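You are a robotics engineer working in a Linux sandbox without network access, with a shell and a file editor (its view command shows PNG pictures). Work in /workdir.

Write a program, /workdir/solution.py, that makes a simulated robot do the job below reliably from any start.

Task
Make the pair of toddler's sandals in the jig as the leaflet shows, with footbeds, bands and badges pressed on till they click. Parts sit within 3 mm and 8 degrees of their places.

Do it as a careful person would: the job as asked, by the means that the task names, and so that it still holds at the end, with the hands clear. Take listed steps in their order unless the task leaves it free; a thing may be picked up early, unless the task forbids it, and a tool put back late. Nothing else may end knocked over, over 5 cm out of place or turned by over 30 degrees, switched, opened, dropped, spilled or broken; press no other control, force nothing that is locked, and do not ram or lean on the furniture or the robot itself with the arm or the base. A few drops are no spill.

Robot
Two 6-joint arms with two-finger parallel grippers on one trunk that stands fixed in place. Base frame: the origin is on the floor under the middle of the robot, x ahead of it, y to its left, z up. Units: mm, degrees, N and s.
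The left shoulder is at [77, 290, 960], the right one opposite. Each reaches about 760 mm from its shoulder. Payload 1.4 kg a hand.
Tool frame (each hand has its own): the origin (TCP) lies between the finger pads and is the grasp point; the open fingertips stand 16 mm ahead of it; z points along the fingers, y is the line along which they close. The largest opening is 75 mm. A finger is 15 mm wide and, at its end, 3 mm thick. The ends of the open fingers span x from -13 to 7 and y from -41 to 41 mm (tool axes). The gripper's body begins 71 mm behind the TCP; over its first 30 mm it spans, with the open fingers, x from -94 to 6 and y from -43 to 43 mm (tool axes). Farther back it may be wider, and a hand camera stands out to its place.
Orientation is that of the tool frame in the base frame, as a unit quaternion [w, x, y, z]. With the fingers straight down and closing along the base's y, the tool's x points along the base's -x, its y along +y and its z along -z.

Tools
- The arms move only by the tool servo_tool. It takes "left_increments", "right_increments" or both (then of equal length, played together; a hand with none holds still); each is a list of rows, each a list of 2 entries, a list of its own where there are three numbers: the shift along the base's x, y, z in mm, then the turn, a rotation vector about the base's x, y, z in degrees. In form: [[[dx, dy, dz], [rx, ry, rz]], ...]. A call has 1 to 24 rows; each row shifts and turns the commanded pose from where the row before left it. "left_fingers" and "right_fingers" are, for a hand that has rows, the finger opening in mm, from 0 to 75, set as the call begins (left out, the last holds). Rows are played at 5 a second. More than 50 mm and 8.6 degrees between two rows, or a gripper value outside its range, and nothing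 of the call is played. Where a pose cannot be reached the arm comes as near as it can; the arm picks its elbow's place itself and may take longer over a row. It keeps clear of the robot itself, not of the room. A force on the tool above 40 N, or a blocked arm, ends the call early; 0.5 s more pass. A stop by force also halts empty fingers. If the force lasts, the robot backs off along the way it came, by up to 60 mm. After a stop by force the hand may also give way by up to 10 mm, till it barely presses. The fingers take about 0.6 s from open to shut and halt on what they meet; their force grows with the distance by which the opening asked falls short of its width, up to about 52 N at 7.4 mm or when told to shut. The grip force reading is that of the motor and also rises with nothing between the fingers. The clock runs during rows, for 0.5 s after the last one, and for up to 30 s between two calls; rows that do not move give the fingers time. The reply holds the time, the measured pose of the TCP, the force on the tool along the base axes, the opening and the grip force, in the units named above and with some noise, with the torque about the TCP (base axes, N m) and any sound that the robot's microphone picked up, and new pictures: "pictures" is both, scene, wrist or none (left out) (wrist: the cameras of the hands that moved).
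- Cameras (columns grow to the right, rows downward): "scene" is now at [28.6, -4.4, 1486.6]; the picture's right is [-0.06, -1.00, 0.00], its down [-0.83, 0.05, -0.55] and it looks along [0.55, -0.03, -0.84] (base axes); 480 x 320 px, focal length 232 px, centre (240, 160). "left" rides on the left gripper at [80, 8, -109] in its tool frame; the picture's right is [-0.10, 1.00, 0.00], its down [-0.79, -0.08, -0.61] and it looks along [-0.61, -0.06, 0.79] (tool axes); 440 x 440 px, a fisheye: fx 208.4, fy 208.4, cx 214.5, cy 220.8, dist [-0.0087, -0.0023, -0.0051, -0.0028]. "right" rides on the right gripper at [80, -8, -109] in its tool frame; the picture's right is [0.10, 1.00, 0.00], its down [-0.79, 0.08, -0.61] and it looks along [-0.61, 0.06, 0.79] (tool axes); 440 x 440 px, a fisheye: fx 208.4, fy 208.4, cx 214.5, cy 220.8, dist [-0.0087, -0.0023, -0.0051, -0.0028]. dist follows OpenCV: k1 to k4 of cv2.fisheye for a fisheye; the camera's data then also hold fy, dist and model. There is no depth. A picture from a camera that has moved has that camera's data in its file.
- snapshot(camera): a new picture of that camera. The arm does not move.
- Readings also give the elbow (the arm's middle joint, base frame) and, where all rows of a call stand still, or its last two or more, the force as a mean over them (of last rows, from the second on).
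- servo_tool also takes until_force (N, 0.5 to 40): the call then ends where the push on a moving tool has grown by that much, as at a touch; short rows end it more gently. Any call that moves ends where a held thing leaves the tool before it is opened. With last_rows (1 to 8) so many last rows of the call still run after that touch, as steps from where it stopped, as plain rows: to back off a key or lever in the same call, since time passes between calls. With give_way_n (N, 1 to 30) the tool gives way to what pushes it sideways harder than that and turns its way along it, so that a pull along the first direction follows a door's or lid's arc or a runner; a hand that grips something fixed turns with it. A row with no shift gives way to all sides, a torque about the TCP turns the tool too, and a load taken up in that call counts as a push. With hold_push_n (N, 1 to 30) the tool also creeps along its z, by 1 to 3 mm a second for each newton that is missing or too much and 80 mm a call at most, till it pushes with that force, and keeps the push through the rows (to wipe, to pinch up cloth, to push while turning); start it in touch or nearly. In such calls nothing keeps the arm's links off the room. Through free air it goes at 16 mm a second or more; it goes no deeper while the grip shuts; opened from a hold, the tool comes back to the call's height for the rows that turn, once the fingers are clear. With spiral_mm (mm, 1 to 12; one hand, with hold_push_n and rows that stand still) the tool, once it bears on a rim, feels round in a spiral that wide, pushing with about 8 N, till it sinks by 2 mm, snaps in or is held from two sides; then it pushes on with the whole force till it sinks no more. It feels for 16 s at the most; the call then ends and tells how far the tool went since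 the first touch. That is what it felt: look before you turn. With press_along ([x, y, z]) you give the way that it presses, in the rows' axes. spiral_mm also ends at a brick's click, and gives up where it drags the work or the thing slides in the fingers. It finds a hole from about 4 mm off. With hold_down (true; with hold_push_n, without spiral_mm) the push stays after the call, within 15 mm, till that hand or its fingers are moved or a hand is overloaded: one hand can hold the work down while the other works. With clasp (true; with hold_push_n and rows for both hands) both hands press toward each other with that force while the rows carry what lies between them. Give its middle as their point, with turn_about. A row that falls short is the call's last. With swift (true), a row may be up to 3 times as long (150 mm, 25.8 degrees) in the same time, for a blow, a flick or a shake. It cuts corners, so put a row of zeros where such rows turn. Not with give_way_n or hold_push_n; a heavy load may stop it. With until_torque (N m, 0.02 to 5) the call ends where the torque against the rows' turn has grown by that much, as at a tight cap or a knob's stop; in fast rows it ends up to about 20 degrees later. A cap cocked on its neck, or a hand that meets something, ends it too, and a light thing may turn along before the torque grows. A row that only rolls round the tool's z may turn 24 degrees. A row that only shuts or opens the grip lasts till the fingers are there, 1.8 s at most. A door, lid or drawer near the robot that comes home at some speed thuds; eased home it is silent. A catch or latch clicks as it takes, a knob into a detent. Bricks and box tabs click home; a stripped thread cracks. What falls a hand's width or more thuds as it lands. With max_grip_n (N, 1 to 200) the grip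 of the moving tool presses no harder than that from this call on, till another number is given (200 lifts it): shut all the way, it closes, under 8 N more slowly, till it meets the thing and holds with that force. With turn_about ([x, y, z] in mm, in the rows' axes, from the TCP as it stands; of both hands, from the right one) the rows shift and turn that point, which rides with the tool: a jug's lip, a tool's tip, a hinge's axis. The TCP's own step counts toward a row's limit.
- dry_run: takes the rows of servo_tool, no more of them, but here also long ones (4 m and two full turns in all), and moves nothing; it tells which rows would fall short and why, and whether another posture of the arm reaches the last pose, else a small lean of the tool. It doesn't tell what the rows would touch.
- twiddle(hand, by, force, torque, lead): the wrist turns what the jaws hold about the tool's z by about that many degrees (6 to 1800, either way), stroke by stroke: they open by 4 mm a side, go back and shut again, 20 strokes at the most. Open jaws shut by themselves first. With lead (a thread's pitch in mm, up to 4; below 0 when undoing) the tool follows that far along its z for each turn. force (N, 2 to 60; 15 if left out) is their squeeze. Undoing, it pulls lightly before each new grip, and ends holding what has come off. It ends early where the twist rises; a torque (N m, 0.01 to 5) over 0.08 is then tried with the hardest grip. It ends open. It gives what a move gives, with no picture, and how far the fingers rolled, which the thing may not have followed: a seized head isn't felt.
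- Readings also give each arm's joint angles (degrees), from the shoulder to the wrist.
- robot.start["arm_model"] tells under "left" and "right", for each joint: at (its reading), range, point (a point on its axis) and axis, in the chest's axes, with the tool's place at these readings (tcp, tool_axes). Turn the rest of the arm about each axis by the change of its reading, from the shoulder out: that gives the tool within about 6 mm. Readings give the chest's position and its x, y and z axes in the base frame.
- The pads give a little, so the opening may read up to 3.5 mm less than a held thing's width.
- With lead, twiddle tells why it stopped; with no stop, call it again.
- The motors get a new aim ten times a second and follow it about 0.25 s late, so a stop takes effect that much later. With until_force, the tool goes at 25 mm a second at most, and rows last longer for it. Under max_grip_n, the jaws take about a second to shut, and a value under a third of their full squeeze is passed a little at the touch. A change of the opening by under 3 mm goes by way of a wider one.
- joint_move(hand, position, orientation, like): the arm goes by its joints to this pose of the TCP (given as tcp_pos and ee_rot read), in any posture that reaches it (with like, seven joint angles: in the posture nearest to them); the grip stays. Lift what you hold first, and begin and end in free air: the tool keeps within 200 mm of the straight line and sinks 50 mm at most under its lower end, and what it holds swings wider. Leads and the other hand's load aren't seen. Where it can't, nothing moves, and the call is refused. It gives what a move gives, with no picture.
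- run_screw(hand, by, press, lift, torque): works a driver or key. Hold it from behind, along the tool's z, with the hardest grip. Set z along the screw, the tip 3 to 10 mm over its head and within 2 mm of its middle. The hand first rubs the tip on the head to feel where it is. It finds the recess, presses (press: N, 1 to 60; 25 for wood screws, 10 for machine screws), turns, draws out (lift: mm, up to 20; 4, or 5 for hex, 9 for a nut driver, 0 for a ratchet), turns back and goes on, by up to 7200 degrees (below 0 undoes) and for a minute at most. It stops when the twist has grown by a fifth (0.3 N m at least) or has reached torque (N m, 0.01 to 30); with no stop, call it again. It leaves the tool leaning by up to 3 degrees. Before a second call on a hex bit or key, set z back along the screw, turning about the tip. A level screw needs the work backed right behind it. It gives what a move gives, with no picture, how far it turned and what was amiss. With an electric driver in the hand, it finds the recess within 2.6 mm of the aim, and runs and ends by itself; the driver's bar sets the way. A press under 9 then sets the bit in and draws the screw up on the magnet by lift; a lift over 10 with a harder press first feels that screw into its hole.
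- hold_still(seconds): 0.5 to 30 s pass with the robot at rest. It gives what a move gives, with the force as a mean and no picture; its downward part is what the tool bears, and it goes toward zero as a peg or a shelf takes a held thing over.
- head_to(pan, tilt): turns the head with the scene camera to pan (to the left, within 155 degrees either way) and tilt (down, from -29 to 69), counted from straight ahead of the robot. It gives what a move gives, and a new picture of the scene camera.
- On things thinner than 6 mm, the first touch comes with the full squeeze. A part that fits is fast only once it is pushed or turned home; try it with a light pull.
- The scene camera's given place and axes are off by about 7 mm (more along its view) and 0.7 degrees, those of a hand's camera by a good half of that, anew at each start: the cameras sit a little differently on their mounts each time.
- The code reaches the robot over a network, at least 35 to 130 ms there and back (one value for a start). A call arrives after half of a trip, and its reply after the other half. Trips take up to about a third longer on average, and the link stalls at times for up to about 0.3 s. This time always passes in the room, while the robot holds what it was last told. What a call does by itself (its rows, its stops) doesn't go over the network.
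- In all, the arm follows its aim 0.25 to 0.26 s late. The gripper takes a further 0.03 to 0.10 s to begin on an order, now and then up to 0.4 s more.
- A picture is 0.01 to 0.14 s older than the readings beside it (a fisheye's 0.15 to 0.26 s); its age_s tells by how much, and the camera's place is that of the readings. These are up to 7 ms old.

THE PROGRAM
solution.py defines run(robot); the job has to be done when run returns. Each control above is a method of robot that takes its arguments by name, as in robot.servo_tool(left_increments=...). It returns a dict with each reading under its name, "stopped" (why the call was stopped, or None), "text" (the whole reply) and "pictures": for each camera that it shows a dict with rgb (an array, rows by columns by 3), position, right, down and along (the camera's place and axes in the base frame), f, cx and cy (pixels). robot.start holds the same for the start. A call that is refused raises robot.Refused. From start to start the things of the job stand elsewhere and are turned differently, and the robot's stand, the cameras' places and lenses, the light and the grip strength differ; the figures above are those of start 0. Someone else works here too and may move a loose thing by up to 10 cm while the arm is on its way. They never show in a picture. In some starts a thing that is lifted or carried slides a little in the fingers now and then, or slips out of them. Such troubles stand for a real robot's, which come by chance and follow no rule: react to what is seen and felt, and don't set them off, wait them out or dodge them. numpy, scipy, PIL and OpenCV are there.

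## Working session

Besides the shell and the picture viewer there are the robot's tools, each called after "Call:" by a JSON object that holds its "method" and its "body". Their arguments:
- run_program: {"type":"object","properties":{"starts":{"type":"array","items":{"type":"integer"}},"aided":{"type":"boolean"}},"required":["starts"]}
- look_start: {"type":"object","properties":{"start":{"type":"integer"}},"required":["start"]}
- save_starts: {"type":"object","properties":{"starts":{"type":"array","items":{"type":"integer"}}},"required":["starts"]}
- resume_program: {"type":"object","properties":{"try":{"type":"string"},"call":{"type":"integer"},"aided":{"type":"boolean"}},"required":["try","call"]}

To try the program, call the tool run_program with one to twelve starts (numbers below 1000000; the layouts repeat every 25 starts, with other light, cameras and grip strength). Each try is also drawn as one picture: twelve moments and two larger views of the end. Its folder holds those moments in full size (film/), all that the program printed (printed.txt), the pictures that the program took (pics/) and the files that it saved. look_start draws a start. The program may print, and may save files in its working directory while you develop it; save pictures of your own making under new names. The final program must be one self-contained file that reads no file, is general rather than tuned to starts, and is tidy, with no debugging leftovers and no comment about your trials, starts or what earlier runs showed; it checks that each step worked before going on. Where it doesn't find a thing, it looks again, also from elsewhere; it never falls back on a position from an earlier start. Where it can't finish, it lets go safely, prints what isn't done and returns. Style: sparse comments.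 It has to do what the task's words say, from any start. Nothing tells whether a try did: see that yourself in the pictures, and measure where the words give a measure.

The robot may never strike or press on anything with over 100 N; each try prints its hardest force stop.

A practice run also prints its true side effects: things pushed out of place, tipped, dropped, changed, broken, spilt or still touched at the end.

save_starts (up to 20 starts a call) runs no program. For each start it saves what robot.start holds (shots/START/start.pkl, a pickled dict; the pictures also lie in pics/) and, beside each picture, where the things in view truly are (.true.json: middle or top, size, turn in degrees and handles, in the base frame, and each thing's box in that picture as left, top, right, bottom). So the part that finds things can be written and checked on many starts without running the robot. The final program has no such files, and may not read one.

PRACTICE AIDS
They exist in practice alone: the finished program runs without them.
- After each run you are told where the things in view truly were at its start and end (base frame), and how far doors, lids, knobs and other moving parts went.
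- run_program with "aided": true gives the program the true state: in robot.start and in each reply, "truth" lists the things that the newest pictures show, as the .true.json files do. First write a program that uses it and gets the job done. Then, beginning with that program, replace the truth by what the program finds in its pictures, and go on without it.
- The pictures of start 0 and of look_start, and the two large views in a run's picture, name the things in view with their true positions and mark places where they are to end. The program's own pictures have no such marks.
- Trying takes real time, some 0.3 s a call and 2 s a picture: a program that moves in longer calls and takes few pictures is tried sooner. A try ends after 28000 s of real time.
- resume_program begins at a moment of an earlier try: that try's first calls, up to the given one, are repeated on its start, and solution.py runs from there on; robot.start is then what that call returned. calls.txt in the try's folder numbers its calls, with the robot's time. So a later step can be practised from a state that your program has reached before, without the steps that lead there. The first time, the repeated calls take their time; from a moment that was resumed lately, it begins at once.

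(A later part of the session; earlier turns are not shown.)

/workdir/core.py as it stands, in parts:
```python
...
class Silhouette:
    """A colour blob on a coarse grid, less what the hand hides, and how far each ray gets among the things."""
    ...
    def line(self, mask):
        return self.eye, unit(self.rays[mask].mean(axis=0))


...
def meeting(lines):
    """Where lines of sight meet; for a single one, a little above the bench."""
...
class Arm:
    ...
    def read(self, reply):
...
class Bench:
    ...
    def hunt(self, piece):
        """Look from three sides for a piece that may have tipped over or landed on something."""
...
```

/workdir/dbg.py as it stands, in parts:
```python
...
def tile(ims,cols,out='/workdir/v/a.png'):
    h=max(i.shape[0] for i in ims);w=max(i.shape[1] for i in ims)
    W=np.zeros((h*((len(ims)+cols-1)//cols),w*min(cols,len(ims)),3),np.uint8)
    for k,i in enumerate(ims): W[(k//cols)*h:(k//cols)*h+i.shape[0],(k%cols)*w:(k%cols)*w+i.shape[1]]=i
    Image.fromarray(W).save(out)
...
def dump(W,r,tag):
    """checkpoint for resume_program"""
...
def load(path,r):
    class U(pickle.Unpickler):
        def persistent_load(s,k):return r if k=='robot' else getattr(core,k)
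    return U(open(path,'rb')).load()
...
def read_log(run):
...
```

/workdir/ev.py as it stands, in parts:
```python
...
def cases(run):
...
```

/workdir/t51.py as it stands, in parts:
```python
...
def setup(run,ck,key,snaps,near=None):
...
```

```bash
cd /workdir && cat lg.sh lg2.sh tr.py; python3 score.py 036; bash lg2.sh 036_277 "DROP left star" 60
```

```text
# lg.sh run_start [tail] : condensed log
grep -v -E "^(watch|refit|confirm|survey|apart|touch|grip|inspect|   #.*force$|   near|   miss|resight)" runs/${1/_/_start}/out.txt | cut -c1-${3:-150} | uniq -c | tail -${2:-12}
# lg2.sh run_start from_regex count : fuller log
grep -v -E "^(watch|   #.*force$|   near|survey|the .* arm did not get to its goal: the held)" runs/${1/_/_start}/out.txt | sed -n "/$2/,\$p" | head -${3:-30} | cut -c1-${4:-150} | uniq -c | sed 's/^ *1 //; s/  */ /g'
# tr.py run key [a b]: truth of things whose name has key, at each snapshot
import sys
from dbg import *
L,base=read_log(sys.argv[1]);a,b=[int(x) for x in sys.argv[3:5]] or (0,9999)
for i,(n,k,o) in enumerate(L):
    if a<=i+base<=b:
        t=[t for t in o.get('truth',[]) if all(w in t['name'] for w in sys.argv[2].split())]
        if t and n=='snapshot':print(i+base,*[f"{x['centre']} y{x['yaw']} t{x['tilt']} |" for x in t])
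251 3 [('yellow star badge', (759.0, 0, -90.0)), ('purple flower badge', (759.0, 0, -90.0))] | drag left light module left; the left light module is not where it was; drag left light module left; drag left light module left
261 8 [] | the fingers met something beside the right light module; the fingers met something beside the right light module
271 8 [] | the left squeaker needs another grasp; the left squeaker is not where it was; the right high band needs another grasp
276 3 [('yellow star badge', (759.0, 0, -90.0)), ('purple flower badge', (759.0, 0, -90.0))] | drag left light module left; drag left light module left; drag left light module left; drag left light module left; drag left light module left; drag left light module left; drag left light module left; the left arm met something; drag left light module left; drag left light module left
277 8 [('yellow star badge', (748.0, 180, -64.0)), ('purple flower badge', (759.0, 0, -90.0))] | the right arm did not get to its goal: stopped in row 10 (right hand):; the right sole slipped out; the left arm did not get to its goal: the held thing left the tool (te; the left light module slipped out; the left arm did not get to its goal: the held thing left the tool (te; the right low band slipped out; the fingers met something beside the left star badge; the left arm did not get to its goal: the held thing le
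279 8 [('yellow star badge', (838.0, 180, 53.0)), ('purple flower badge', (759.0, 0, -90.0))] | the right arm did not get to its goal: the held thing left the tool (t; the right light module slipped out; the left arm did not get to its goal: the held thing left the tool (te; the left high band slipped out; the left arm did not get to its goal: the held thing left the tool (te; the left star badge slipped out; the left star badge is not where it was; pressed left star badge; the left star badge is not home; pres
284 8 [('purple flower badge', (837.0, 42, -162.0))] | the left arm did not get to its goal: the held thing left the tool (te; the left light module slipped out; drag left footbed left; the left arm did not get to its goal: the held thing left the tool (te; the left high band slipped out; the fingers met something beside the left star badge; the fingers met something beside the left star badge; the right arm did not get to its goal: the held thing left the tool (t; the r
288 8 [('purple flower badge', (792.0, 180, 2.0)), (('heel cushion', 1), (771.0, 180, 11.0))] | the right arm did not get to its goal: stopped in row 9 (right hand): ; the right sole slipped out; the left arm did not get to its goal: the held thing left the tool (te; the left heel cushion slipped out; the fingers met something beside the left heel cushion; the left heel cushion is not home; the right footbed slipped out; the left arm did not get to its goal: stopped in row 13 (left hand): t; the left high band 
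292 8 [('yellow star badge', (832.0, 0, -163.0))] | the left arm did not get to its goal: the held thing left the tool (te; the left squeaker slipped out; the left squeaker needs another grasp; the left arm did not get to its goal: the held thing left the tool (te; the left high band slipped out; the fingers met something beside the left star badge; the left arm did not get to its goal: the held thing left the tool (te; the left star badge slipped out
299 8 [('yellow star badge', (759.0, 0, -90.0)), ('purple flower badge', (759.0, 0, -90.0))] | the right arm did not get to its goal: stopped in row 7 (right hand): ; the right sole slipped out; drag left heel cushion left; the left arm did not get to its goal: the held thing left the tool (te; the left heel cushion slipped out; the left low band is not where it was; that is the right high band; Traceback (most recent call last):
301 2 [('yellow star badge', (759.0, 0, -90.0)), ('purple flower badge', (759.0, 0, -90.0))] | the right sole is not where it was; drag left light module left; the left light module is not where it was; drag left light module left; the left light module needs another grasp; drag left light module left; Traceback (most recent call last):
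326 2 [('yellow star badge', (759.0, 0, -90.0)), ('purple flower badge', (759.0, 0, -90.0))] | drag left light module left; the left light module needs another grasp; drag left light module left; the left light module is not where it was; the left light module is out of reach; the left light module is out of reach; the left light module is out of reach; the left light module is out of reach; the left light module is out of reach; the left light module is out of reach; the left light module is out of reach; the
DROP left star badge row 6 19 [346.95 40.96 811.15]
the left star badge slipped out
hunt left star badge 4 False 0.81 0.84 [317.87 30.84 746.5 ] 24.5 [318.55 30.14 749.41] [-0.02 0.09 -1. ]
hunt left star badge 4 True 0.79 0.82 [317.82 30.9 747.5 ] 23.0 [317.73 31.06 747.5 ] [-0. -0. -1.]
confirm left star badge 0.84 [317.74 28.66 747.6 ] tint (np.float64(1.0), np.float32(0.965049))
plan left star badge right 52 20.93 2.5 (array([ 436.77, -217.73, 749.26]), -168, 90)
confirm left star badge 0.85 [317.46 29.02 748.15] tint (np.float64(1.0), np.float32(0.89053607))
confirm left star badge 0.57 [317.42 29.09 748.15] tint (np.float64(1.0), np.float32(0.5398964))
the fingers met something beside the left star badge
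plan left star badge right 52 20.96 5 (array([ 436.83, -217.74, 749.28]), -168, 90)
confirm left star badge 0.88 [317.35 29.14 748.15] tint (np.float64(1.0), np.float32(0.8880676))
confirm left star badge 0.56 [317.33 29.18 748.14] tint (np.float64(1.0), np.float32(0.54984033))
the fingers met something beside the left star badge
plan left star badge right 46 20.97 5 (array([ 436.75, -217.33, 750.53]), -168, 96)
confirm left star badge 0.81 [317.25 29.26 748.16] tint (np.float64(1.0), np.float32(0.8916822))
touch 6.31
confirm left star badge 0.33 [317.5 28.93 748.01] tint (np.float64(1.0), np.float32(0.43820608))
the left star badge is not where it was
hunt left star badge 4 False 0.83 0.88 [317.68 29.51 746.5 ] 26.0 [317.56 30.26 749.34] [-0.06 -0.04 -1. ]
hunt left star badge 4 True 0.81 0.86 [317.68 28.56 747.5 ] 30.5 [317.68 31.82 747.5 ] [-0. -0. -1.]
confirm left star badge 0.83 [317.54 31.27 747.51] tint (np.float64(1.0), np.float32(0.97129303))
plan left star badge right 52 20.93 2.5 (array([ 436.75, -217.75, 749.2 ]), -167, 90)
confirm left star badge 0.86 [317.48 31.07 747.89] tint (np.float64(1.0), np.float32(0.89620084))
confirm left star badge 0.6 [317.46 31.04 747.94] tint (np.float64(1.0), np.float32(0.5674865))
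the fingers met something beside the left star badge
plan left star badge right 46 20.93 5 (array([ 377.16, -133.85, 750.48]), 27, 96)
confirm left star badge 0.75 [317.46 30.98 747.91] tint (np.float64(1.0), np.float32(0.88475275))
touch 11.96
the fingers met something beside the left star badge
plan left star badge right 46 20.94 5 (array([ 377.15, -133.85, 750.47]), 27, 96)
confirm left star badge 0.8 [317.46 30.96 747.9 ] tint (np.float64(1.0), np.float32(0.87805843))
touch 10.12
the fingers met something beside the left star badge
confirm left star badge 0.8 [317.43 30.95 747.91] tint (np.float64(1.0), np.float32(0.9793914))
plan left star badge right 46 20.94 5 (array([ 377.15, -133.84, 750.43]), 27, 96)
confirm left star badge 0.75 [317.44 30.92 747.89] tint (np.float64(1.0), np.float32(0.8935729))
touch 11.4
the fingers met something beside the left star badge
confirm left star badge 0.84 [317.45 30.95 747.88] tint (np.float64(1.0), np.float32(0.98599225))
plan left star badge left 46 20.28 2.5 (array([422.37, 224.26, 752.42]), -147, 100)
confirm left star badge 0.78 [317.41 30.92 747.9 ] tint (np.float64(1.0), np.float32(0.8866132))
touch 9.26
the fingers met something beside the left star badge
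confirm left star badge 0.67 [317.35 30.74 747.96] tint (np.float64(1.0), np.float32(0.9866034))
plan left star badge right 46 20.93 5 (array([ 377.16, -133.84, 750.44]), 27, 96)
confirm left star badge 0.79 [317.36 30.72 747.94] tint (np.float64(1.0), np.float32(0.88176745))
touch 11.18
the fingers met something beside the left star badge
confirm left star badge 0.87 [317.37 30.74 747.94] tint (np.float64(1.0), np.float32(0.960472))
plan left star badge left 46 20.93 5 (array([423.1 , 223.6 , 751.92]), 123, 104)
confirm left star badge 0.77 [317.37 30.73 747.94] tint (np.float64(1.0), np.float32(0.89423805))
touch 11.89
the fingers met something beside the left star badge
plan left star badge left 46 20.28 5 (array([422.39, 224.27, 753.15]), -147, 104)
confirm left star badge 0.72 [317.34 30.73 747.94] tint (np.float64(1.0), np.float32(0.8961186))
touch 9.28
the fingers met something beside the left star badge
plan left star badge right 46 20.93 5 (array([ 377.16, -133.83, 750.42]), 27, 96)
confirm left star badge 0.85 [317.35 30.71 747.94] tint (np.float64(1.0), np.float32(0.87467855))
touch 10.58
```

```bash
cd /workdir && cat show.py; grep -n "== checkpoint" runs/036_start277/out.txt | tail -4; grep -n "DROP" runs/036_start27[79]/out.txt runs/036_start28[48]/out.txt runs/036_start29[29]/out.txt; ls runs/036_start277; tail -3 runs/036_start277/calls.txt | cut -c1-200
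```

```text
import sys,pickle,glob,cv2,numpy as np
from PIL import Image
# show.py run from to [cols] [zoom] [half]
from dbg import read_log
L,base=read_log(sys.argv[1])
a,b=int(sys.argv[2]),int(sys.argv[3]);cols,k,h=[float(x) for x in (sys.argv[4:]+['4','2','100'][len(sys.argv[4:]):])];h=int(h);cols=int(cols)
ims=[]
for i,(n,kw,r) in enumerate(L):
    if a<=i+base<=b and n in('snapshot','head_to') and i:
        for c,p in r['pictures'].items():
            im=p['rgb']
            if c!='scene':im=im[::-1,::-1][max(225-h,0):225+h,max(222-h,0):222+h]
            im=cv2.resize(np.ascontiguousarray(im),None,fx=k,fy=k,interpolation=cv2.INTER_CUBIC);cv2.putText(im,f'{i+base} {c[0]}',(4,18),0,.6,(255,255,0),2);ims.append(im)
H=max(i.shape[0] for i in ims);Wd=max(i.shape[1] for i in ims)
W=np.zeros((H*((len(ims)+cols-1)//cols),Wd*min(cols,len(ims)),3),np.uint8)
for j,i in enumerate(ims): W[(j//cols)*H:(j//cols)*H+i.shape[0],(j%cols)*Wd:(j%cols)*Wd+i.shape[1]]=i
Image.fromarray(W).save('v/a.png')
272:== checkpoint 377 left high band
287:== checkpoint 396 right high band
302:== checkpoint 414 left star badge
472:== checkpoint 641 end
runs/036_start277/out.txt:72:DROP left light module row 22 29 [490.76 136.2  801.56]
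runs/036_start277/out.txt:248:DROP right low band row 2 22 [307.68 190.5  798.92]
runs/036_start277/out.txt:316:DROP left star badge row 6 19 [346.95  40.96 811.15]
runs/036_start279/out.txt:128:DROP right light module row 16 19 [545.95  -4.68 802.48]
runs/036_start279/out.txt:245:DROP left high band row 6 29 [416.74 366.91 793.12]
runs/036_start279/out.txt:298:DROP left star badge row 3 17 [384.72  45.1  792.63]
runs/036_start284/out.txt:71:DROP left light module row 4 21 [349.6  158.79 769.83]
runs/036_start284/out.txt:274:DROP left high band row 15 29 [464.24  74.27 844.74]
runs/036_start284/out.txt:361:DROP right flower badge row 10 19 [ 393.23 -128.46  856.17]
runs/036_start288/out.txt:155:DROP left heel cushion row 16 23 [467.14  50.3  808.91]
runs/036_start288/out.txt:379:DROP right high band row 2 23 [ 426.98 -306.69  794.19]
runs/036_start288/out.txt:425:DROP right flower badge row 9 18 [447.66 -57.26 856.03]
runs/036_start292/out.txt:99:DROP left squeaker row 22 30 [447.8  100.42 809.29]
runs/036_start292/out.txt:312:DROP left high band row 11 23 [398.79 149.74 837.35]
runs/036_start292/out.txt:382:DROP left star badge row 4 18 [332.08 -14.02 791.13]
runs/036_start299/out.txt:147:DROP left heel cushion row 8 17 [575.07 314.49 783.71]
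calls.txt
cases.pk
ck_0048.pkl
ck_0072.pkl
ck_0107.pkl
ck_0151.pkl
ck_0171.pkl
ck_0193.pkl
ck_0215.pkl
ck_0245.pkl
ck_0268.pkl
ck_0287.pkl
ck_0319.pkl
ck_0338.pkl
ck_0377.pkl
ck_0396.pkl
ck_0414.pkl
ck_0641.pkl
film
film.png
log.pk
out.txt
pics
printed.txt
solution.py
642 1370.2 s servo_tool
643 1375.7 s servo_tool
644 1376.9 s servo_tool
```

```bash
cd /workdir && python3 show.py 036_start277 420 446 4 1.5 110 && python3 tr.py 036_277 badge 415 446 | head -12
```

```text
419 [265.0, 19.0, 759.0] y-90.0 t0 | [265.0, 80.0, 759.0] y-90.0 t0 |
425 [265.0, 19.0, 759.0] y-90.0 t0 | [265.0, 80.0, 759.0] y-90.0 t0 |
429 [265.0, 19.0, 759.0] y-90.0 t0 | [265.0, 80.0, 759.0] y-90.0 t0 |
437 [318.0, 34.0, 748.0] y-64.0 t180 | [265.0, 80.0, 759.0] y-90.0 t0 |
439 [318.0, 34.0, 748.0] y-64.0 t180 | [265.0, 80.0, 759.0] y-90.0 t0 |
441 [318.0, 34.0, 748.0] y-64.0 t180 | [265.0, 80.0, 759.0] y-90.0 t0 |
443 [318.0, 34.0, 748.0] y-64.0 t180 | [265.0, 80.0, 759.0] y-90.0 t0 |
445 [318.0, 34.0, 748.0] y-64.0 t180 | [265.0, 80.0, 759.0] y-90.0 t0 |
```

View /workdir/v/a.png

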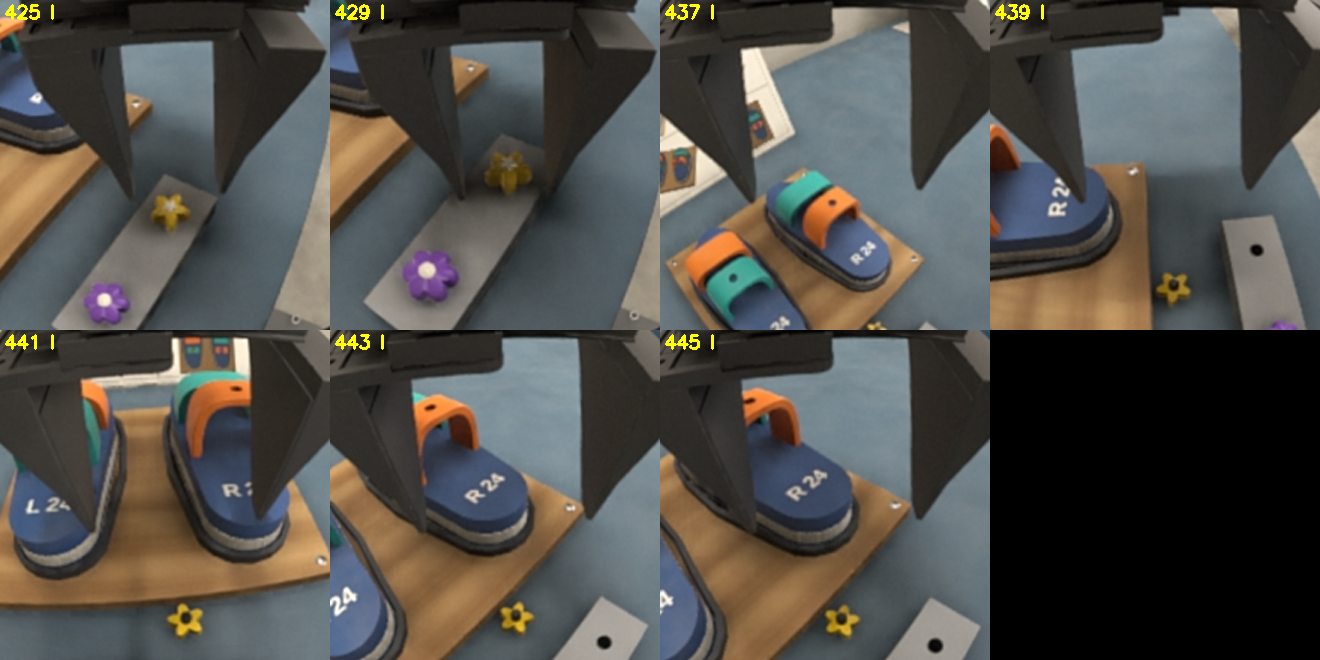

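```bash
cd /workdir && cat > slips.py <<'E'
import glob,re,collections,os
C=collections.Counter();n=0;per=[]
for d in sorted(glob.glob('runs/0[2-9]*_start*')):
    f=d+'/out.txt' if os.path.exists(d+'/out.txt') else d+'/printed.txt'
    if not os.path.exists(f):continue
    L=open(f).read().splitlines()
    if len(L)<60:continue
    n+=1;drop=False;ev=[]
    for i,l in enumerate(L):
        if l.startswith('DROP'):drop=True
        m=re.match(r'the (?:left|right) (.*) slipped out',l)
        if m:
            if not drop:
                C[m[1]]+=1;ev.append((m[1],L[i-1][:70] if 'did not get' in L[i-1] else 'other'))
            drop=False
    if ev:print(d[5:],[(a,'travel' if b!='other' else b) for a,b in ev])
print(n,C)
E
python3 slips.py
```

```text
021_start3 [('high band', 'other')]
022_start31 [('footbed', 'other')]
024_start134 [('sole', 'other')]
027_start193 [('heel cushion', 'other')]
028_start193 [('heel cushion', 'other'), ('heel cushion', 'other')]
029_start200 [('squeaker', 'other')]
029_start208 [('light module', 'travel')]
030_start233 [('sole', 'other')]
030_start234 [('footbed', 'travel')]
030_start247 [('heel cushion', 'travel')]
035_start251 [('sole', 'travel')]
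035_start257 [('high band', 'travel')]
035_start264 [('heel cushion', 'travel')]
035_start267 [('footbed', 'other')]
036_start277 [('sole', 'travel')]
036_start288 [('sole', 'travel'), ('footbed', 'other'), ('high band', 'travel')]
036_start299 [('sole', 'travel')]
99 Counter({'sole': 6, 'heel cushion': 5, 'footbed': 4, 'high band': 3, 'squeaker': 1, 'light module': 1})
```

```bash
cd /workdir && bash lg2.sh 036_279 "DROP left star" 50; python3 tr.py 036_279 star 330 700 | awk '{k=$2$3$4$5$6; if(k!=p)print; p=k}' | head -20
```

```text
DROP left star badge row 3 17 [384.72 45.1 792.63]
the left star badge slipped out
hunt left star badge 4 False 0.84 0.88 [387.14 73.72 746.5 ] 121.5 [387.97 71.86 749. ] [-0.04 0.19 -0.98]
hunt left star badge 4 True 0.83 0.87 [386.75 74.1 747.5 ] 121.5 [386.67 72.45 747.5 ] [ 0. -0. -1.]
plan left star badge left 52 20.25 5 (array([428.83, 241.3 , 751.31]), -144, 94)
confirm left star badge 0.51 [387.52 71.51 748.2 ] tint (np.float64(0.17567567567567569), np.float32(0.0))
the left star badge is not where it was
hunt left star badge 4 False 0.89 0.9 [387.62 74.21 746.5 ] 121.5 [386.3 74.21 746.93] [-0.03 -0.33 0.94]
hunt left star badge 4 True 0.88 0.88 [387.28 74.6 747.5 ] 121.5 [387.94 72.06 747.66] [-0.13 0.72 0.68]
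confirm left star badge 0.69 [386.33 72.01 747.67] tint (np.float64(1.0), np.float32(0.97426987))
plan left star badge left 12 20.92 5 False
confirm left star badge 0.79 [386.84 71.47 744.37] tint (np.float64(1.0), np.float32(0.96195364))
touch -0.25
confirm left star badge 0.76 [387.29 71.24 743.14] tint (np.float64(1.0), np.float32(0.9450858))
grip 19.7 20.92 [0.65 0.05 1.51 0.23 0.01 0.08]
refit left star badge 0.76 None [ 0.01 0.24 0.04 -0.07 -0.2 0.1 ]
refit left star badge 0.81 None [ 0. 0.24 0.03 -0.07 -0.2 0.1 ]
 miss [ 0.03 0.41 1.92 -0.15 -0.4 0.04] 2.0 [-0.6 0.5 1.1] 0 1.91
 pushed [-0.12 0.03 -0.8 -0.14 -0.4 0.12] -0.71 [-0.7 0. 15.8] 0
refit left star badge 0.87 (7, 0) [-0.24 -0.3 3.39 -0.06 -0.17 0.21]
inspect left star badge 0.87 3.44 [-0.24 -0.31 3.39 -0.06 -0.17 0.21]
pressed left star badge [24.83 45.95 66.57 56.6 90.04 0.44] [ 0.2 -0.2 22.5] 0
refit left star badge 0.9 None [ 1.42 -0.45 0.68 0. 0.03 0.2 ]
inspect left star badge 0.9 1.86 [ 1.59 -0.54 0.71 0.01 0.04 0.19]
the left star badge is not home
hunt left star badge 4 False 0.8 0.82 [503.39 123.7 831.76] -146.0 [503.46 123.72 831.47] [ 0.01 -0.4 0.92]
refit left star badge 0.9 None [ 1.58 -0.36 0.36 0. 0.06 0.38]
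inspect left star badge 0.9 1.81 [ 1.64 -0.38 0.35 0.01 0.07 0.38]
pressed left star badge [ 26.16 45.27 67.95 57.25 84.7 -42.89] [ 0.7 -0.4 21.2] 0
refit left star badge 0.86 None [ 1.22 -0.13 0.23 -0.01 0.04 0.02]
inspect left star badge 0.86 1.38 [ 1.33 -0.17 0.23 -0.01 0.05 0.01]
plan left star badge left 12 20.92 5 False
confirm left star badge 0.85 [503.11 123. 830.91] tint (np.float64(0.8702702702702703), np.float32(0.9172403))
confirm left star badge 0.98 [503.15 123.06 831.04] tint (np.float64(0.8702702702702703), np.float32(0.8710259))
grip 19.7 20.92 [ 0.01 0.1 0.95 -0.09 -0.1 -0.25]
refit left star badge 0.96 None [-0.05 0.03 -0.05 -0.03 -0.54 0.12]
refit left star badge 0.85 None [-0.06 0.03 -0.05 -0.03 -0.54 0.12]
 miss [0.57 0.43 1.76 0.24 0.04 0.07] 1.8 [-3.8 1.9 0. ] 0 2.32
 pushed [-0.31 0.23 -1.56 0.1 -0.16 0.08] -1.53 [ 1.6 -1.8 15.7] 0
 # 509 heard: pop
refit left star badge 0.91 None [ 0.82 -0.77 0.61 0.02 -0. -0.01]
inspect left star badge 0.91 1.44 [ 0.95 -0.85 0.65 0.03 0.01 -0.02]
pressed left star badge [ 26.35 45.72 67.03 58.1 84.56 -43.05] [ 0. -1.3 22.5] 0
refit left star badge 0.9 None [ 0.57 -0.49 0.28 0. 0.01 -0.15]
inspect left star badge 0.9 0.91 [ 0.62 -0.55 0.28 0.01 0.02 -0.15]
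refit left star badge 0.86 None [ 0.56 -0.62 0.33 0.01 0. -0.21]
inspect left star badge 0.86 1.0 [ 0.59 -0.67 0.33 0.02 0.01 -0.21]
pressed left low band [22.89 42.45 80.48 31.87 90.8 0.26] [-3.6 1.5 23.1] 0
refit left star badge 0.88 (3.5, 0) [ 0.1 0.2 2.08 -0.1 -0.2 -1.84]
inspect left star badge 0.88 2.14 [ 0.09 0.21 2.08 -0.1 -0.2 -1.84]
334 [315.0, 19.0, 759.0] y-90.0 t0 |
416 [369.0, 61.0, 748.0] y31.0 t180 |
448 [481.0, 110.0, 867.0] y54.0 t180 |
450 [482.0, 113.0, 849.0] y55.0 t179 |
459 [484.0, 112.0, 838.0] y55.0 t180 |
469 [484.0, 111.0, 838.0] y55.0 t180 |
489 [485.0, 112.0, 838.0] y55.0 t180 |
500 [482.0, 113.0, 864.0] y54.0 t180 |
502 [484.0, 112.0, 854.0] y54.0 t180 |
511 [484.0, 111.0, 838.0] y54.0 t180 |
598 [484.0, 112.0, 838.0] y54.0 t180 |
653 [483.0, 113.0, 864.0] y54.0 t179 |
655 [481.0, 113.0, 853.0] y54.0 t179 |
662 [483.0, 111.0, 838.0] y54.0 t180 |
673 [483.0, 111.0, 838.0] y53.0 t180 |
684 [484.0, 111.0, 838.0] y53.0 t180 |
691 [483.0, 111.0, 838.0] y53.0 t180 |
```

```bash
cd /workdir && bash lg2.sh 036_284 "DROP right flower" 40; python3 tr.py 036_284 flower 480 900 | awk '{k=$2$3$4$5$6; if(k!=p)print; p=k}' | head -20
```

```text
DROP right flower badge row 10 19 [ 393.23 -128.46 856.17]
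the right flower badge slipped out
hunt right flower badge 4 False 0.7 0.8 [ 409.4 -105.9 758.5] -35.5 [ 407.05 -104.93 760.41] [ 0.71 -0.4 0.58]
hunt right flower badge 4 True 0.7 0.8 [ 408.88 -106.17 759.5 ] -29.5 [ 407.4 -105.2 759.67] [ 0.65 -0.33 0.68]
plan right flower badge right 22 22.0 5 (array([ 442.28, -298.93, 742.56]), -45, 47)
confirm right flower badge 0.75 [ 406.64 -104.65 759.56] tint (np.float64(1.0), np.float32(0.82022357))
confirm right flower badge 0.78 [ 406.56 -104.59 759.81] tint (np.float64(1.0), np.float32(0.75739115))
grip 0.0 22.0 [ 2.07 0.59 -1.83 0.12 -0.26 -0.56]
grip 18.4 22.0 [-0.51 0.45 0.84 -0.02 0.26 -0.12]
refit right flower badge 0.34 (-7, 0) [ 3.61 0.46 7.81 -0.32 0.08 0.28]
hunt right flower badge 4 False 0.9 0.92 [ 435.53 -297.91 747.99] -140.0 [ 436.7 -298.59 748.68] [-0.5 0.24 0.83]
hunt right flower badge 4 True 0.9 0.89 [ 435.59 -297.87 747.5 ] -21.5 [ 437.5 -298.12 747.65] [-0.73 0.08 0.68]
plan right flower badge right 12 22.0 5 False
confirm right flower badge 0.9 [ 435.16 -297.35 747.39] tint (np.float64(1.0), np.float32(0.94188523))
touch -0.52
confirm right flower badge 0.67 [ 435.01 -297.57 748.07] tint (np.float64(1.0), np.float32(0.93109435))
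grip 20.9 22.0 [ 0.69 -0.72 1.26 0.2 -0.22 0.3 ]
refit right flower badge 0.72 (3.5, 0) [-0.32 -0.25 -2.13 0.05 -0.89 -0.04]
refit right flower badge 0.74 None [-0.32 -0.25 -2.12 0.05 -0.89 -0.04]
 miss [0.37 0.55 7.51 0.14 0.04 0.21] 7.54 [-3.1 -0.7 1.4] 0 5.71
 miss [ 0.42 0.71 7.38 0.35 -0.19 0.15] 7.44 [-3.6 -1.5 0.6] 0 5.55
 miss [-0.62 0.61 7.33 0.08 -0.1 0.06] 7.35 [-2.6 -1.7 1.8] 0 5.51
 miss [ 1.78 0.88 7.49 0.14 -0.09 -0. ] 7.52 [-2.7 -1. 1.8] 0 5.67
 miss [-3.73 -0.32 7.29 -0.01 -0.23 0.19] 7.33 [-3.4 -1. 0.7] 0 5.46
 miss [ 4.61 0.4 6.94 0.14 -0.57 -0.12] 7.05 [0.6 0. 4.6] 0 5.07
refit right flower badge 0.69 None [-0.32 -0.25 -2.12 0.05 -0.89 -0.04]
refit right flower badge 0.75 None [-0.32 -0.25 -2.13 0.05 -0.89 -0.04]
 miss [ 1.13 0.66 6.02 0.32 -0.51 0.02] 6.13 [-1. -0.8 3.2] 0 4.15
 miss [-0.17 -0.04 6.49 0.18 -0.27 0.32] 6.55 [-1.5 -0.1 0.9] 0 4.65
 miss [-2.76 -0.59 6.15 0.03 0.17 0.25] 6.18 [-1. -0.7 3.2] 0 4.36
 miss [ 2.69 0.07 6.52 0.12 0.07 -0.15] 6.55 [-2.5 -0.6 1.9] 0 4.73
 miss [-3.54 -0. 6.11 0.14 -0.06 0.11] 6.14 [-1.9 -0.5 2.4] 0 4.3
 miss [ 4.95 0.7 6.57 0.23 -0.38 -0.12] 6.66 [1.2 1.1 3.5] 0 4.73
refit right flower badge 0.66 None [-0.32 -0.25 -2.13 0.05 -0.89 -0.04]
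refit right flower badge 0.85 (-3.5, 0) [-0.03 -0.28 -1.5 -0.05 -2.19 -0.01]
 miss [ 0.87 -0.07 5.78 0.05 -0. -0.03] 5.79 [0.1 0.1 2.5] 0 4.78
 miss [ 0.28 0.31 5.91 0.16 -0.11 0.1 ] 5.95 [-3.6 -1.9 1. ] 0 4.9
 miss [-3.6 -0.71 5.08 -0.1 0.21 0.09] 5.12 [0.1 0.4 3.5] 0 4.1
 miss [ 1.4 0.3 5.93 0.2 -0.1 -0.1 ] 5.97 [-1. 0.3 3.3] 0 4.92
 miss [-3.89 -0.63 5.54 -0.1 0.33 -0.04] 5.61 [-0.6 -0.4 2.1] 0 4.58
481 [265.0, -70.0, 759.0] y-90.0 t0 |
519 [406.0, -102.0, 760.0] y-67.0 t41 |
538 [434.0, -293.0, 770.0] y-117.0 t38 |
545 [432.0, -295.0, 748.0] y-117.0 t40 |
562 [435.0, -165.0, 858.0] y-93.0 t39 |
564 [434.0, -162.0, 843.0] y-93.0 t38 |
595 [437.0, -161.0, 847.0] y-93.0 t38 |
597 [435.0, -162.0, 843.0] y-93.0 t38 |
624 [438.0, -161.0, 846.0] y-93.0 t38 |
626 [435.0, -162.0, 844.0] y-93.0 t38 |
659 [427.0, -165.0, 848.0] y-93.0 t37 |
661 [436.0, -163.0, 858.0] y-93.0 t38 |
663 [433.0, -161.0, 844.0] y-93.0 t37 |
690 [437.0, -162.0, 849.0] y-93.0 t37 |
692 [435.0, -162.0, 843.0] y-93.0 t37 |
718 [439.0, -161.0, 847.0] y-93.0 t37 |
720 [435.0, -163.0, 844.0] y-93.0 t36 |
751 [428.0, -165.0, 847.0] y-93.0 t37 |
753 [434.0, -163.0, 857.0] y-93.0 t38 |
755 [434.0, -162.0, 843.0] y-93.0 t37 |
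```

```bash
cd /workdir && cat t52.py; cat dbg.py | head -80; python3 - <<'E'
from dbg import *
L,base=read_log('036_284')
for i,(n,k,o) in enumerate(L):
    if i+base==545:
        print([t for t in o['truth'] if 'badge' in t['name']])
E
```

```text
# replay all hunts of the drop batch: finds groups of 4 snapshots before each recorded case
from t51 import *
import re
run=sys.argv[1]
L,base=read_log(run);d=read_log.dir
f=open(d+'/cases.pk','rb');C=[]
try:
    while 1:C.append(pickle.load(f))
except EOFError:pass
names=[l.split()[1:4] for l in open(d+'/out.txt') if l.startswith('hunt')]
cks=sorted(int(x[-8:-4]) for x in glob.glob(d+'/ck_*'))
last=None;cnt={}
for c,n in zip(C,names):
    key=' '.join(w for w in n if not w.isdigit());cnt[key]=cnt.get(key,0)+1
    if cnt[key]>2:continue
    sn=[i for i in range(1,c['i']+1) if L[i][0]=='snapshot'][-4:]
    ck=max(k for k in cks if k<sn[0])
    k2=key.split()[-1] if 'badge' not in key else key.split()[1]
    T=[t for t in L[sn[-1]][2].get('truth',[]) if k2 in t['name'] and (k2!='band' or key.split()[1] in t['name'] and c['shape'].colour in t['name'])]
    near=meeting([Silhouette.line(l,l.seen) for l in c['looks']])
    W,p,views,_=setup(run,ck,key,sn,near)
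    t=time.time()
    try:W.hunt(p)
    except Exception as e:print('ERR',repr(e))
    T=sorted(T,key=lambda t:size(near-t['centre']))[:1]
    print('=>',run,sn[0],key,None if p.base is None else (p.centre().round(1),round(float(np.degrees(np.arccos(min(p.pose()[2,2],1))))),p.ground),'TRUE',[(t['centre'],t['tilt']) for t in T],round(time.time()-t))
import sys,pickle,time
sys.path.insert(0,'/workdir')
import core
from core import *
from PIL import Image
np.set_printoptions(precision=2,suppress=True,linewidth=190)
def tile(ims,cols,out='/workdir/v/a.png'):
    h=max(i.shape[0] for i in ims);w=max(i.shape[1] for i in ims)
    W=np.zeros((h*((len(ims)+cols-1)//cols),w*min(cols,len(ims)),3),np.uint8)
    for k,i in enumerate(ims): W[(k//cols)*h:(k//cols)*h+i.shape[0],(k%cols)*w:(k%cols)*w+i.shape[1]]=i
    Image.fromarray(W).save(out)
def overlay(arm,view,parts,k=2,fingers=False,others=()):
    im=cv2.resize(np.uint8(np.clip(view.image,0,255)),None,fx=k,fy=k,interpolation=cv2.INTER_CUBIC)
    E=[(p.shape.colour,p.pose(),visible_edges(view,p.shape,p.pose(),arm.solids()+[(o.shape,o.pose()) for o in (*parts,*others) if o is not p and o.name!='jig'])) for p in parts]
    if fingers:E.append(('dark',arm.tool(),finger_edges(arm.width)))
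    for c,T,(P,D,O,S,W) in E:
        if len(P)<2:continue
        uv,n=view.normals(put(T,P),D@T[:3,:3].T,O@T[:3,:3].T);d,f=view.seek_edges(uv,n,2,c,S)
        for u,nn,dd,ff in zip(uv,n,d,f):
            a=((u+.5)*k-.5)*8
            cv2.circle(im,tuple(np.int32(a)),7,(0,255,0) if ff else (255,0,255),-1,cv2.LINE_AA,3)
            if ff and abs(dd)>.35:cv2.line(im,tuple(np.int32(a)),tuple(np.int32(a+nn*dd*k*8*3)),(255,0,0),1,cv2.LINE_AA,3)
    return im[::-1,::-1]
class Fake:
    def __init__(s,start):s.start=start
    def snapshot(s,camera):return s.start
class Logged:
    """wraps the robot, keeps every call"""
    cap=1100
    def __init__(s,r):s.base=0;s.r=r;s.start=r.start;s.Refused=r.Refused;s.n=0;s.f=open('log.pk','wb');pickle.dump(('start',{},r.start),s.f)
    def __getattr__(s,n):
        def f(**k):
            if s.n>s.cap:raise EOFError('dev cap')
            o=getattr(s.r,n)(**k);s.n+=1;pickle.dump((n,k,o),s.f);s.f.flush()
            ex=[l for l in o['text'].split('\n') if not l.startswith(('left_','right_','time_s','chest','head pan','left joints allow','right joints allow','pictures','stops so'))]
            if ex and n!='snapshot':print("   #",s.n+s.base,*[e.replace('the force on the tool changed by as much as was asked','force').split('; the commanded')[0][:300] for e in ex])
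            return o
        return f
    def save(s):s.f.close()
def truth_of(o):
    return {(t['name'],tuple(t['centre'])):t for t in o.get('truth',[])}
def report(B,start):
    sys.path.insert(0,'/workdir');from tab import things
    T=things(start%25);b=[t['centre'] for t in T if 'star' in t['name']][0];J=at(b[0]+176,b[1]+30.6,740)
    for p in B.pieces:
        if p.base is None:print(p.name,'NOT FOUND');continue
        M=J@inv(B.jig)@p.pose();c=put(M,p.shape.middle);key=p.name.split()[-1]
        C=[t for t in T if key in t['name'] and (key!='band' or p.shape.colour in t['name'] and p.name.split()[1] in t['name']) and (key not in('sole','footbed') or p.name.split()[0] in t['name']) and (key!='badge' or p.name.split()[1] in t['name'])]
        if not C:print(p.name,c,'no truth');continue
        t=min(C,key=lambda t:size(c-t['centre']));print(f'{p.name:20s} {p.score:.2f}',c-t['centre'],round(wrap(heading(M)-t['yaw']-90,p.shape.period or 1),1))
class Replay:
    def __init__(s,L):s.L=L;s.start=L[0][2];s.i=0;s.Refused=RuntimeError
    def __getattr__(s,n):
        def f(**k):
            s.i+=1
            if s.i>=len(s.L):raise EOFError
            assert s.L[s.i][0]==n,(s.i,n,s.L[s.i][0]);return s.L[s.i][2]
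        return f
import io,os,glob
def dump(W,r,tag):
    """checkpoint for resume_program"""
    class P(pickle.Pickler):
        def persistent_id(s,o):
            if o is r:return 'robot'
            for n in ('NEXT_JOB','PLATE','HOLDER','LEAFLET','MODULE','SQUEAKER','CUSHION','EYE'):
                if o is getattr(core,n):return n
    n=r.n+r.base
    with open(f'ck_{n:04d}.pkl','wb') as f:P(f).dump(W)
    print(f'== checkpoint {n} {tag}')
def load(path,r):
    class U(pickle.Unpickler):
        def persistent_load(s,k):return r if k=='robot' else getattr(core,k)
    return U(open(path,'rb')).load()
def wire(view,items,k=4,half=70,centre=None):
    im=cv2.resize(np.uint8(np.clip(view.image,0,255)),None,fx=k,fy=k,interpolation=cv2.INTER_CUBIC)
    for P,c in items:
        for u in view.project(P):
            if np.all(np.abs(u)<1000):cv2.circle(im,tuple(np.int32(((u+.5)*k-.5)*8)),6,c,-1,cv2.LINE_AA,3)
    im=im[::-1,::-1];c=np.int32((439-view.project(centre))*k) if centre is not None else np.array([222,225])*k
    c=np.clip(c,half*k,(440-half)*k)
[{'name': 'yellow star badge', 'centre': [431.0, -39.0, 832.0], 'size': [20.0, 21.0, 16.0], 'yaw': -90.0, 'tilt': 0, 'foot_top_z': [823.0, 840.0]}, {'name': 'purple flower badge', 'centre': [432.0, -295.0, 748.0], 'size': [22.0, 20.0, 16.0], 'yaw': -117.0, 'tilt': 40, 'foot_top_z': [735.0, 760.0]}]
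```

```bash
cd /workdir && cat t51.py; cat rec.py; for r in 036_start277 036_start279 036_start284 036_start288 036_start292; do grep -c "^hunt.*badge" runs/$r/out.txt; done; grep -l "^hunt.*badge" runs/*/out.txt
```

```text
# offline hunts: t51.py run ck key snapshots...
from dbg import *
import exp
def setup(run,ck,key,snaps,near=None):
    L,base=read_log(run);r=Replay(L);r.i=0
    W=load(f'{read_log.dir}/ck_{ck:04d}.pkl',r);exp.refresh(W)
    for a in W.arms:a.held=None
    p=next(p for p in W.pieces if key in p.name)
    p.locate(p.goal() if near is None else at(*near),SEATED);p.lose()
    idx=[i-base for i in snaps];views=[]
    def look_at(*a):
        i=idx.pop(0);o=L[i][2];arm=[a for a in W.arms if a.name in o['pictures']][0]
        for j in range(max(i-3,1),i):
            if L[j][0]!='snapshot':arm.read(L[j][2])
        r.i=i-1;v=arm.snapshot();views.append((arm,v));return arm,v
    W.look_at=look_at
    return W,p,views,L
if __name__=='__main__':
    W,p,views,L=setup('029_203',433,'flower',[478,480,482,484])
    g=Bench.stray
    def spy(W,arm,view,shape,near,within):
        d=size(near-view.T[:3,3])
        for b in view.blobs(shape.colour):
            pt=view.on_level(np.argwhere(b)[:,::-1].mean(axis=0),near[2])
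            print('blob',b.sum(),round(b.sum()*(d/view.focal[0]/shape.radius)**2,2),pt,near,W.on_bench(pt))
        o=g(W,arm,view,shape,near,within);print('->',o and (o.seen.sum(),o.depth.min()));return o
    Bench.stray=spy
    W.hunt(p)
    tile([np.uint8(np.clip(v.image,0,255))[::-1,::-1] for a,v in views]+[np.repeat(np.uint8(v.like('purple')*255)[::-1,::-1,None],3,2) for a,v in views],4)
"""records hunts for offline study"""
import pickle
def install(core,path,index):
    f=open(path,'wb');g=core.match_views
    def h(looks,shape,tilts,floor,resting):
        if tilts==(0,) and not resting:pickle.dump(dict(i=index(),looks=looks,shape=shape),f);f.flush()
        return g(looks,shape,tilts,floor,resting)
    core.match_views=h
4
12
4
4
2
runs/029_start203/out.txt
runs/029_start209/out.txt
runs/034_start209/out.txt
runs/036_start277/out.txt
runs/036_start279/out.txt
runs/036_start284/out.txt
runs/036_start288/out.txt
runs/036_start292/out.txt
```

```bash
cd /workdir && cat > t60.py <<'E'
# collects badge hunts: views, looks and truth -> badges.pk
from t51 import *
out=[]
for run in '029_203 029_209 036_277 036_279 036_284 036_288 036_292'.split():
    L,base=read_log(run);d=read_log.dir
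    f=open(d+'/cases.pk','rb');C=[]
    try:
        while 1:C.append(pickle.load(f))
    except EOFError:pass
    cks=sorted(int(x[-8:-4]) for x in glob.glob(d+'/ck_*'));seen=set()
    for c in C:
        if 'shape' not in c or not c['shape'].floor:continue
        sn=[i for i in range(1,c['i']+1) if L[i][0]=='snapshot'][-4:]
        key='star' if c['shape'].colour=='yellow' else 'flower'
        T=[t for i in sn for t in L[i][2].get('truth',[]) if key in t['name']]
        if not T:continue
        T=T[-1];tag=(round(T['centre'][0]/5),round(T['centre'][1]/5),T['tilt']//10)
        if tag in seen and len(seen)>1:continue
        seen.add(tag)
        near=meeting([Silhouette.line(l,l.seen) for l in c['looks']])
        W,p,views,_=setup(run,max(k for k in cks if k<sn[0]),key,sn,near)
        got={}
        g=core.match_views
        def h(looks,shape,tilts,floor,resting):got.update(looks=looks,floor=floor);raise KeyError
        core.match_views=h
        try:W.hunt(p)
        except KeyError:pass
        core.match_views=g
        if not got:continue
        vs=[v for a,v in views if any(np.allclose(v.T[:3,3],l.eye) for l in got['looks'])]
        for v in vs:v.maps={}
        out.append(dict(run=run,sn=sn,key=key,truth=T,views=vs,near=near,**got));print(run,sn,key,T['centre'],T['tilt'],T['yaw'],len(vs),flush=True)
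pickle.dump(out,open('badges.pk','wb'))
E
OMP_NUM_THREADS=1 timeout 560 python3 t60.py 2>&1 | grep -v ^watch
```

```text
029_203 [447, 449, 451, 453] flower [376.0, -110.0, 760.0] 0 -89.0 4
029_209 [478, 480, 482, 484] flower [387.0, -103.0, 760.0] 180 104.0 4
029_209 [604, 606, 608, 610] flower [432.0, -161.0, 838.0] 180 -29.0 4
036_277 [437, 439, 441, 443] star [318.0, 34.0, 748.0] 180 -64.0 4
036_277 [470, 472, 474, 476] star [318.0, 34.0, 748.0] 180 -64.0 4
036_279 [416, 418, 420, 422] star [369.0, 61.0, 748.0] 180 31.0 4
036_279 [429, 431, 433, 435] star [369.0, 61.0, 748.0] 180 31.0 4
036_279 [471, 473, 475, 477] star [484.0, 111.0, 838.0] 180 55.0 4
036_279 [1044, 1046, 1048, 1050] star [482.0, 113.0, 838.0] 180 53.0 4
036_279 [1142, 1144, 1146, 1148] star [480.0, 124.0, 838.0] 180 34.0 4
036_284 [519, 521, 523, 525] flower [406.0, -102.0, 760.0] 41 -67.0 4
036_284 [545, 547, 549, 551] flower [432.0, -295.0, 748.0] 40 -117.0 4
036_288 [562, 564, 566, 568] flower [430.0, -64.0, 760.0] 0 -90.0 4
036_288 [645, 647, 649, 651] flower [508.0, -116.0, 820.0] 110 -30.0 4
036_288 [1013, 1015, 1017, 1019] flower [497.0, -116.0, 792.0] 180 2.0 2
036_292 [547, 549, 551, 553] star [311.0, -43.0, 747.0] 45 -176.0 4
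```

```bash
cd /workdir && cat > t61.py <<'E'
from dbg import *
D=pickle.load(open('badges.pk','rb'));ims=[]
for n,c in enumerate(D):
    for k in range(4):
        if k<len(c['views']):
            v=c['views'][k];l=c['looks'][k];u=l.grid[l.seen].mean(axis=0)
            im=cv2.getRectSubPix(np.uint8(np.clip(v.image,0,255)),(40,40),tuple(map(float,u)))[::-1,::-1]
            im=cv2.resize(np.ascontiguousarray(im),None,fx=3.5,fy=3.5,interpolation=cv2.INTER_CUBIC)
        else:im=np.zeros((140,140,3),np.uint8)
        if k==0:cv2.putText(im,f"{n} t{c['truth']['tilt']}",(2,14),0,.5,(255,255,255),1)
        ims.append(im)
tile(ims,8)
E
python3 t61.py
```

```text
(no output)
```

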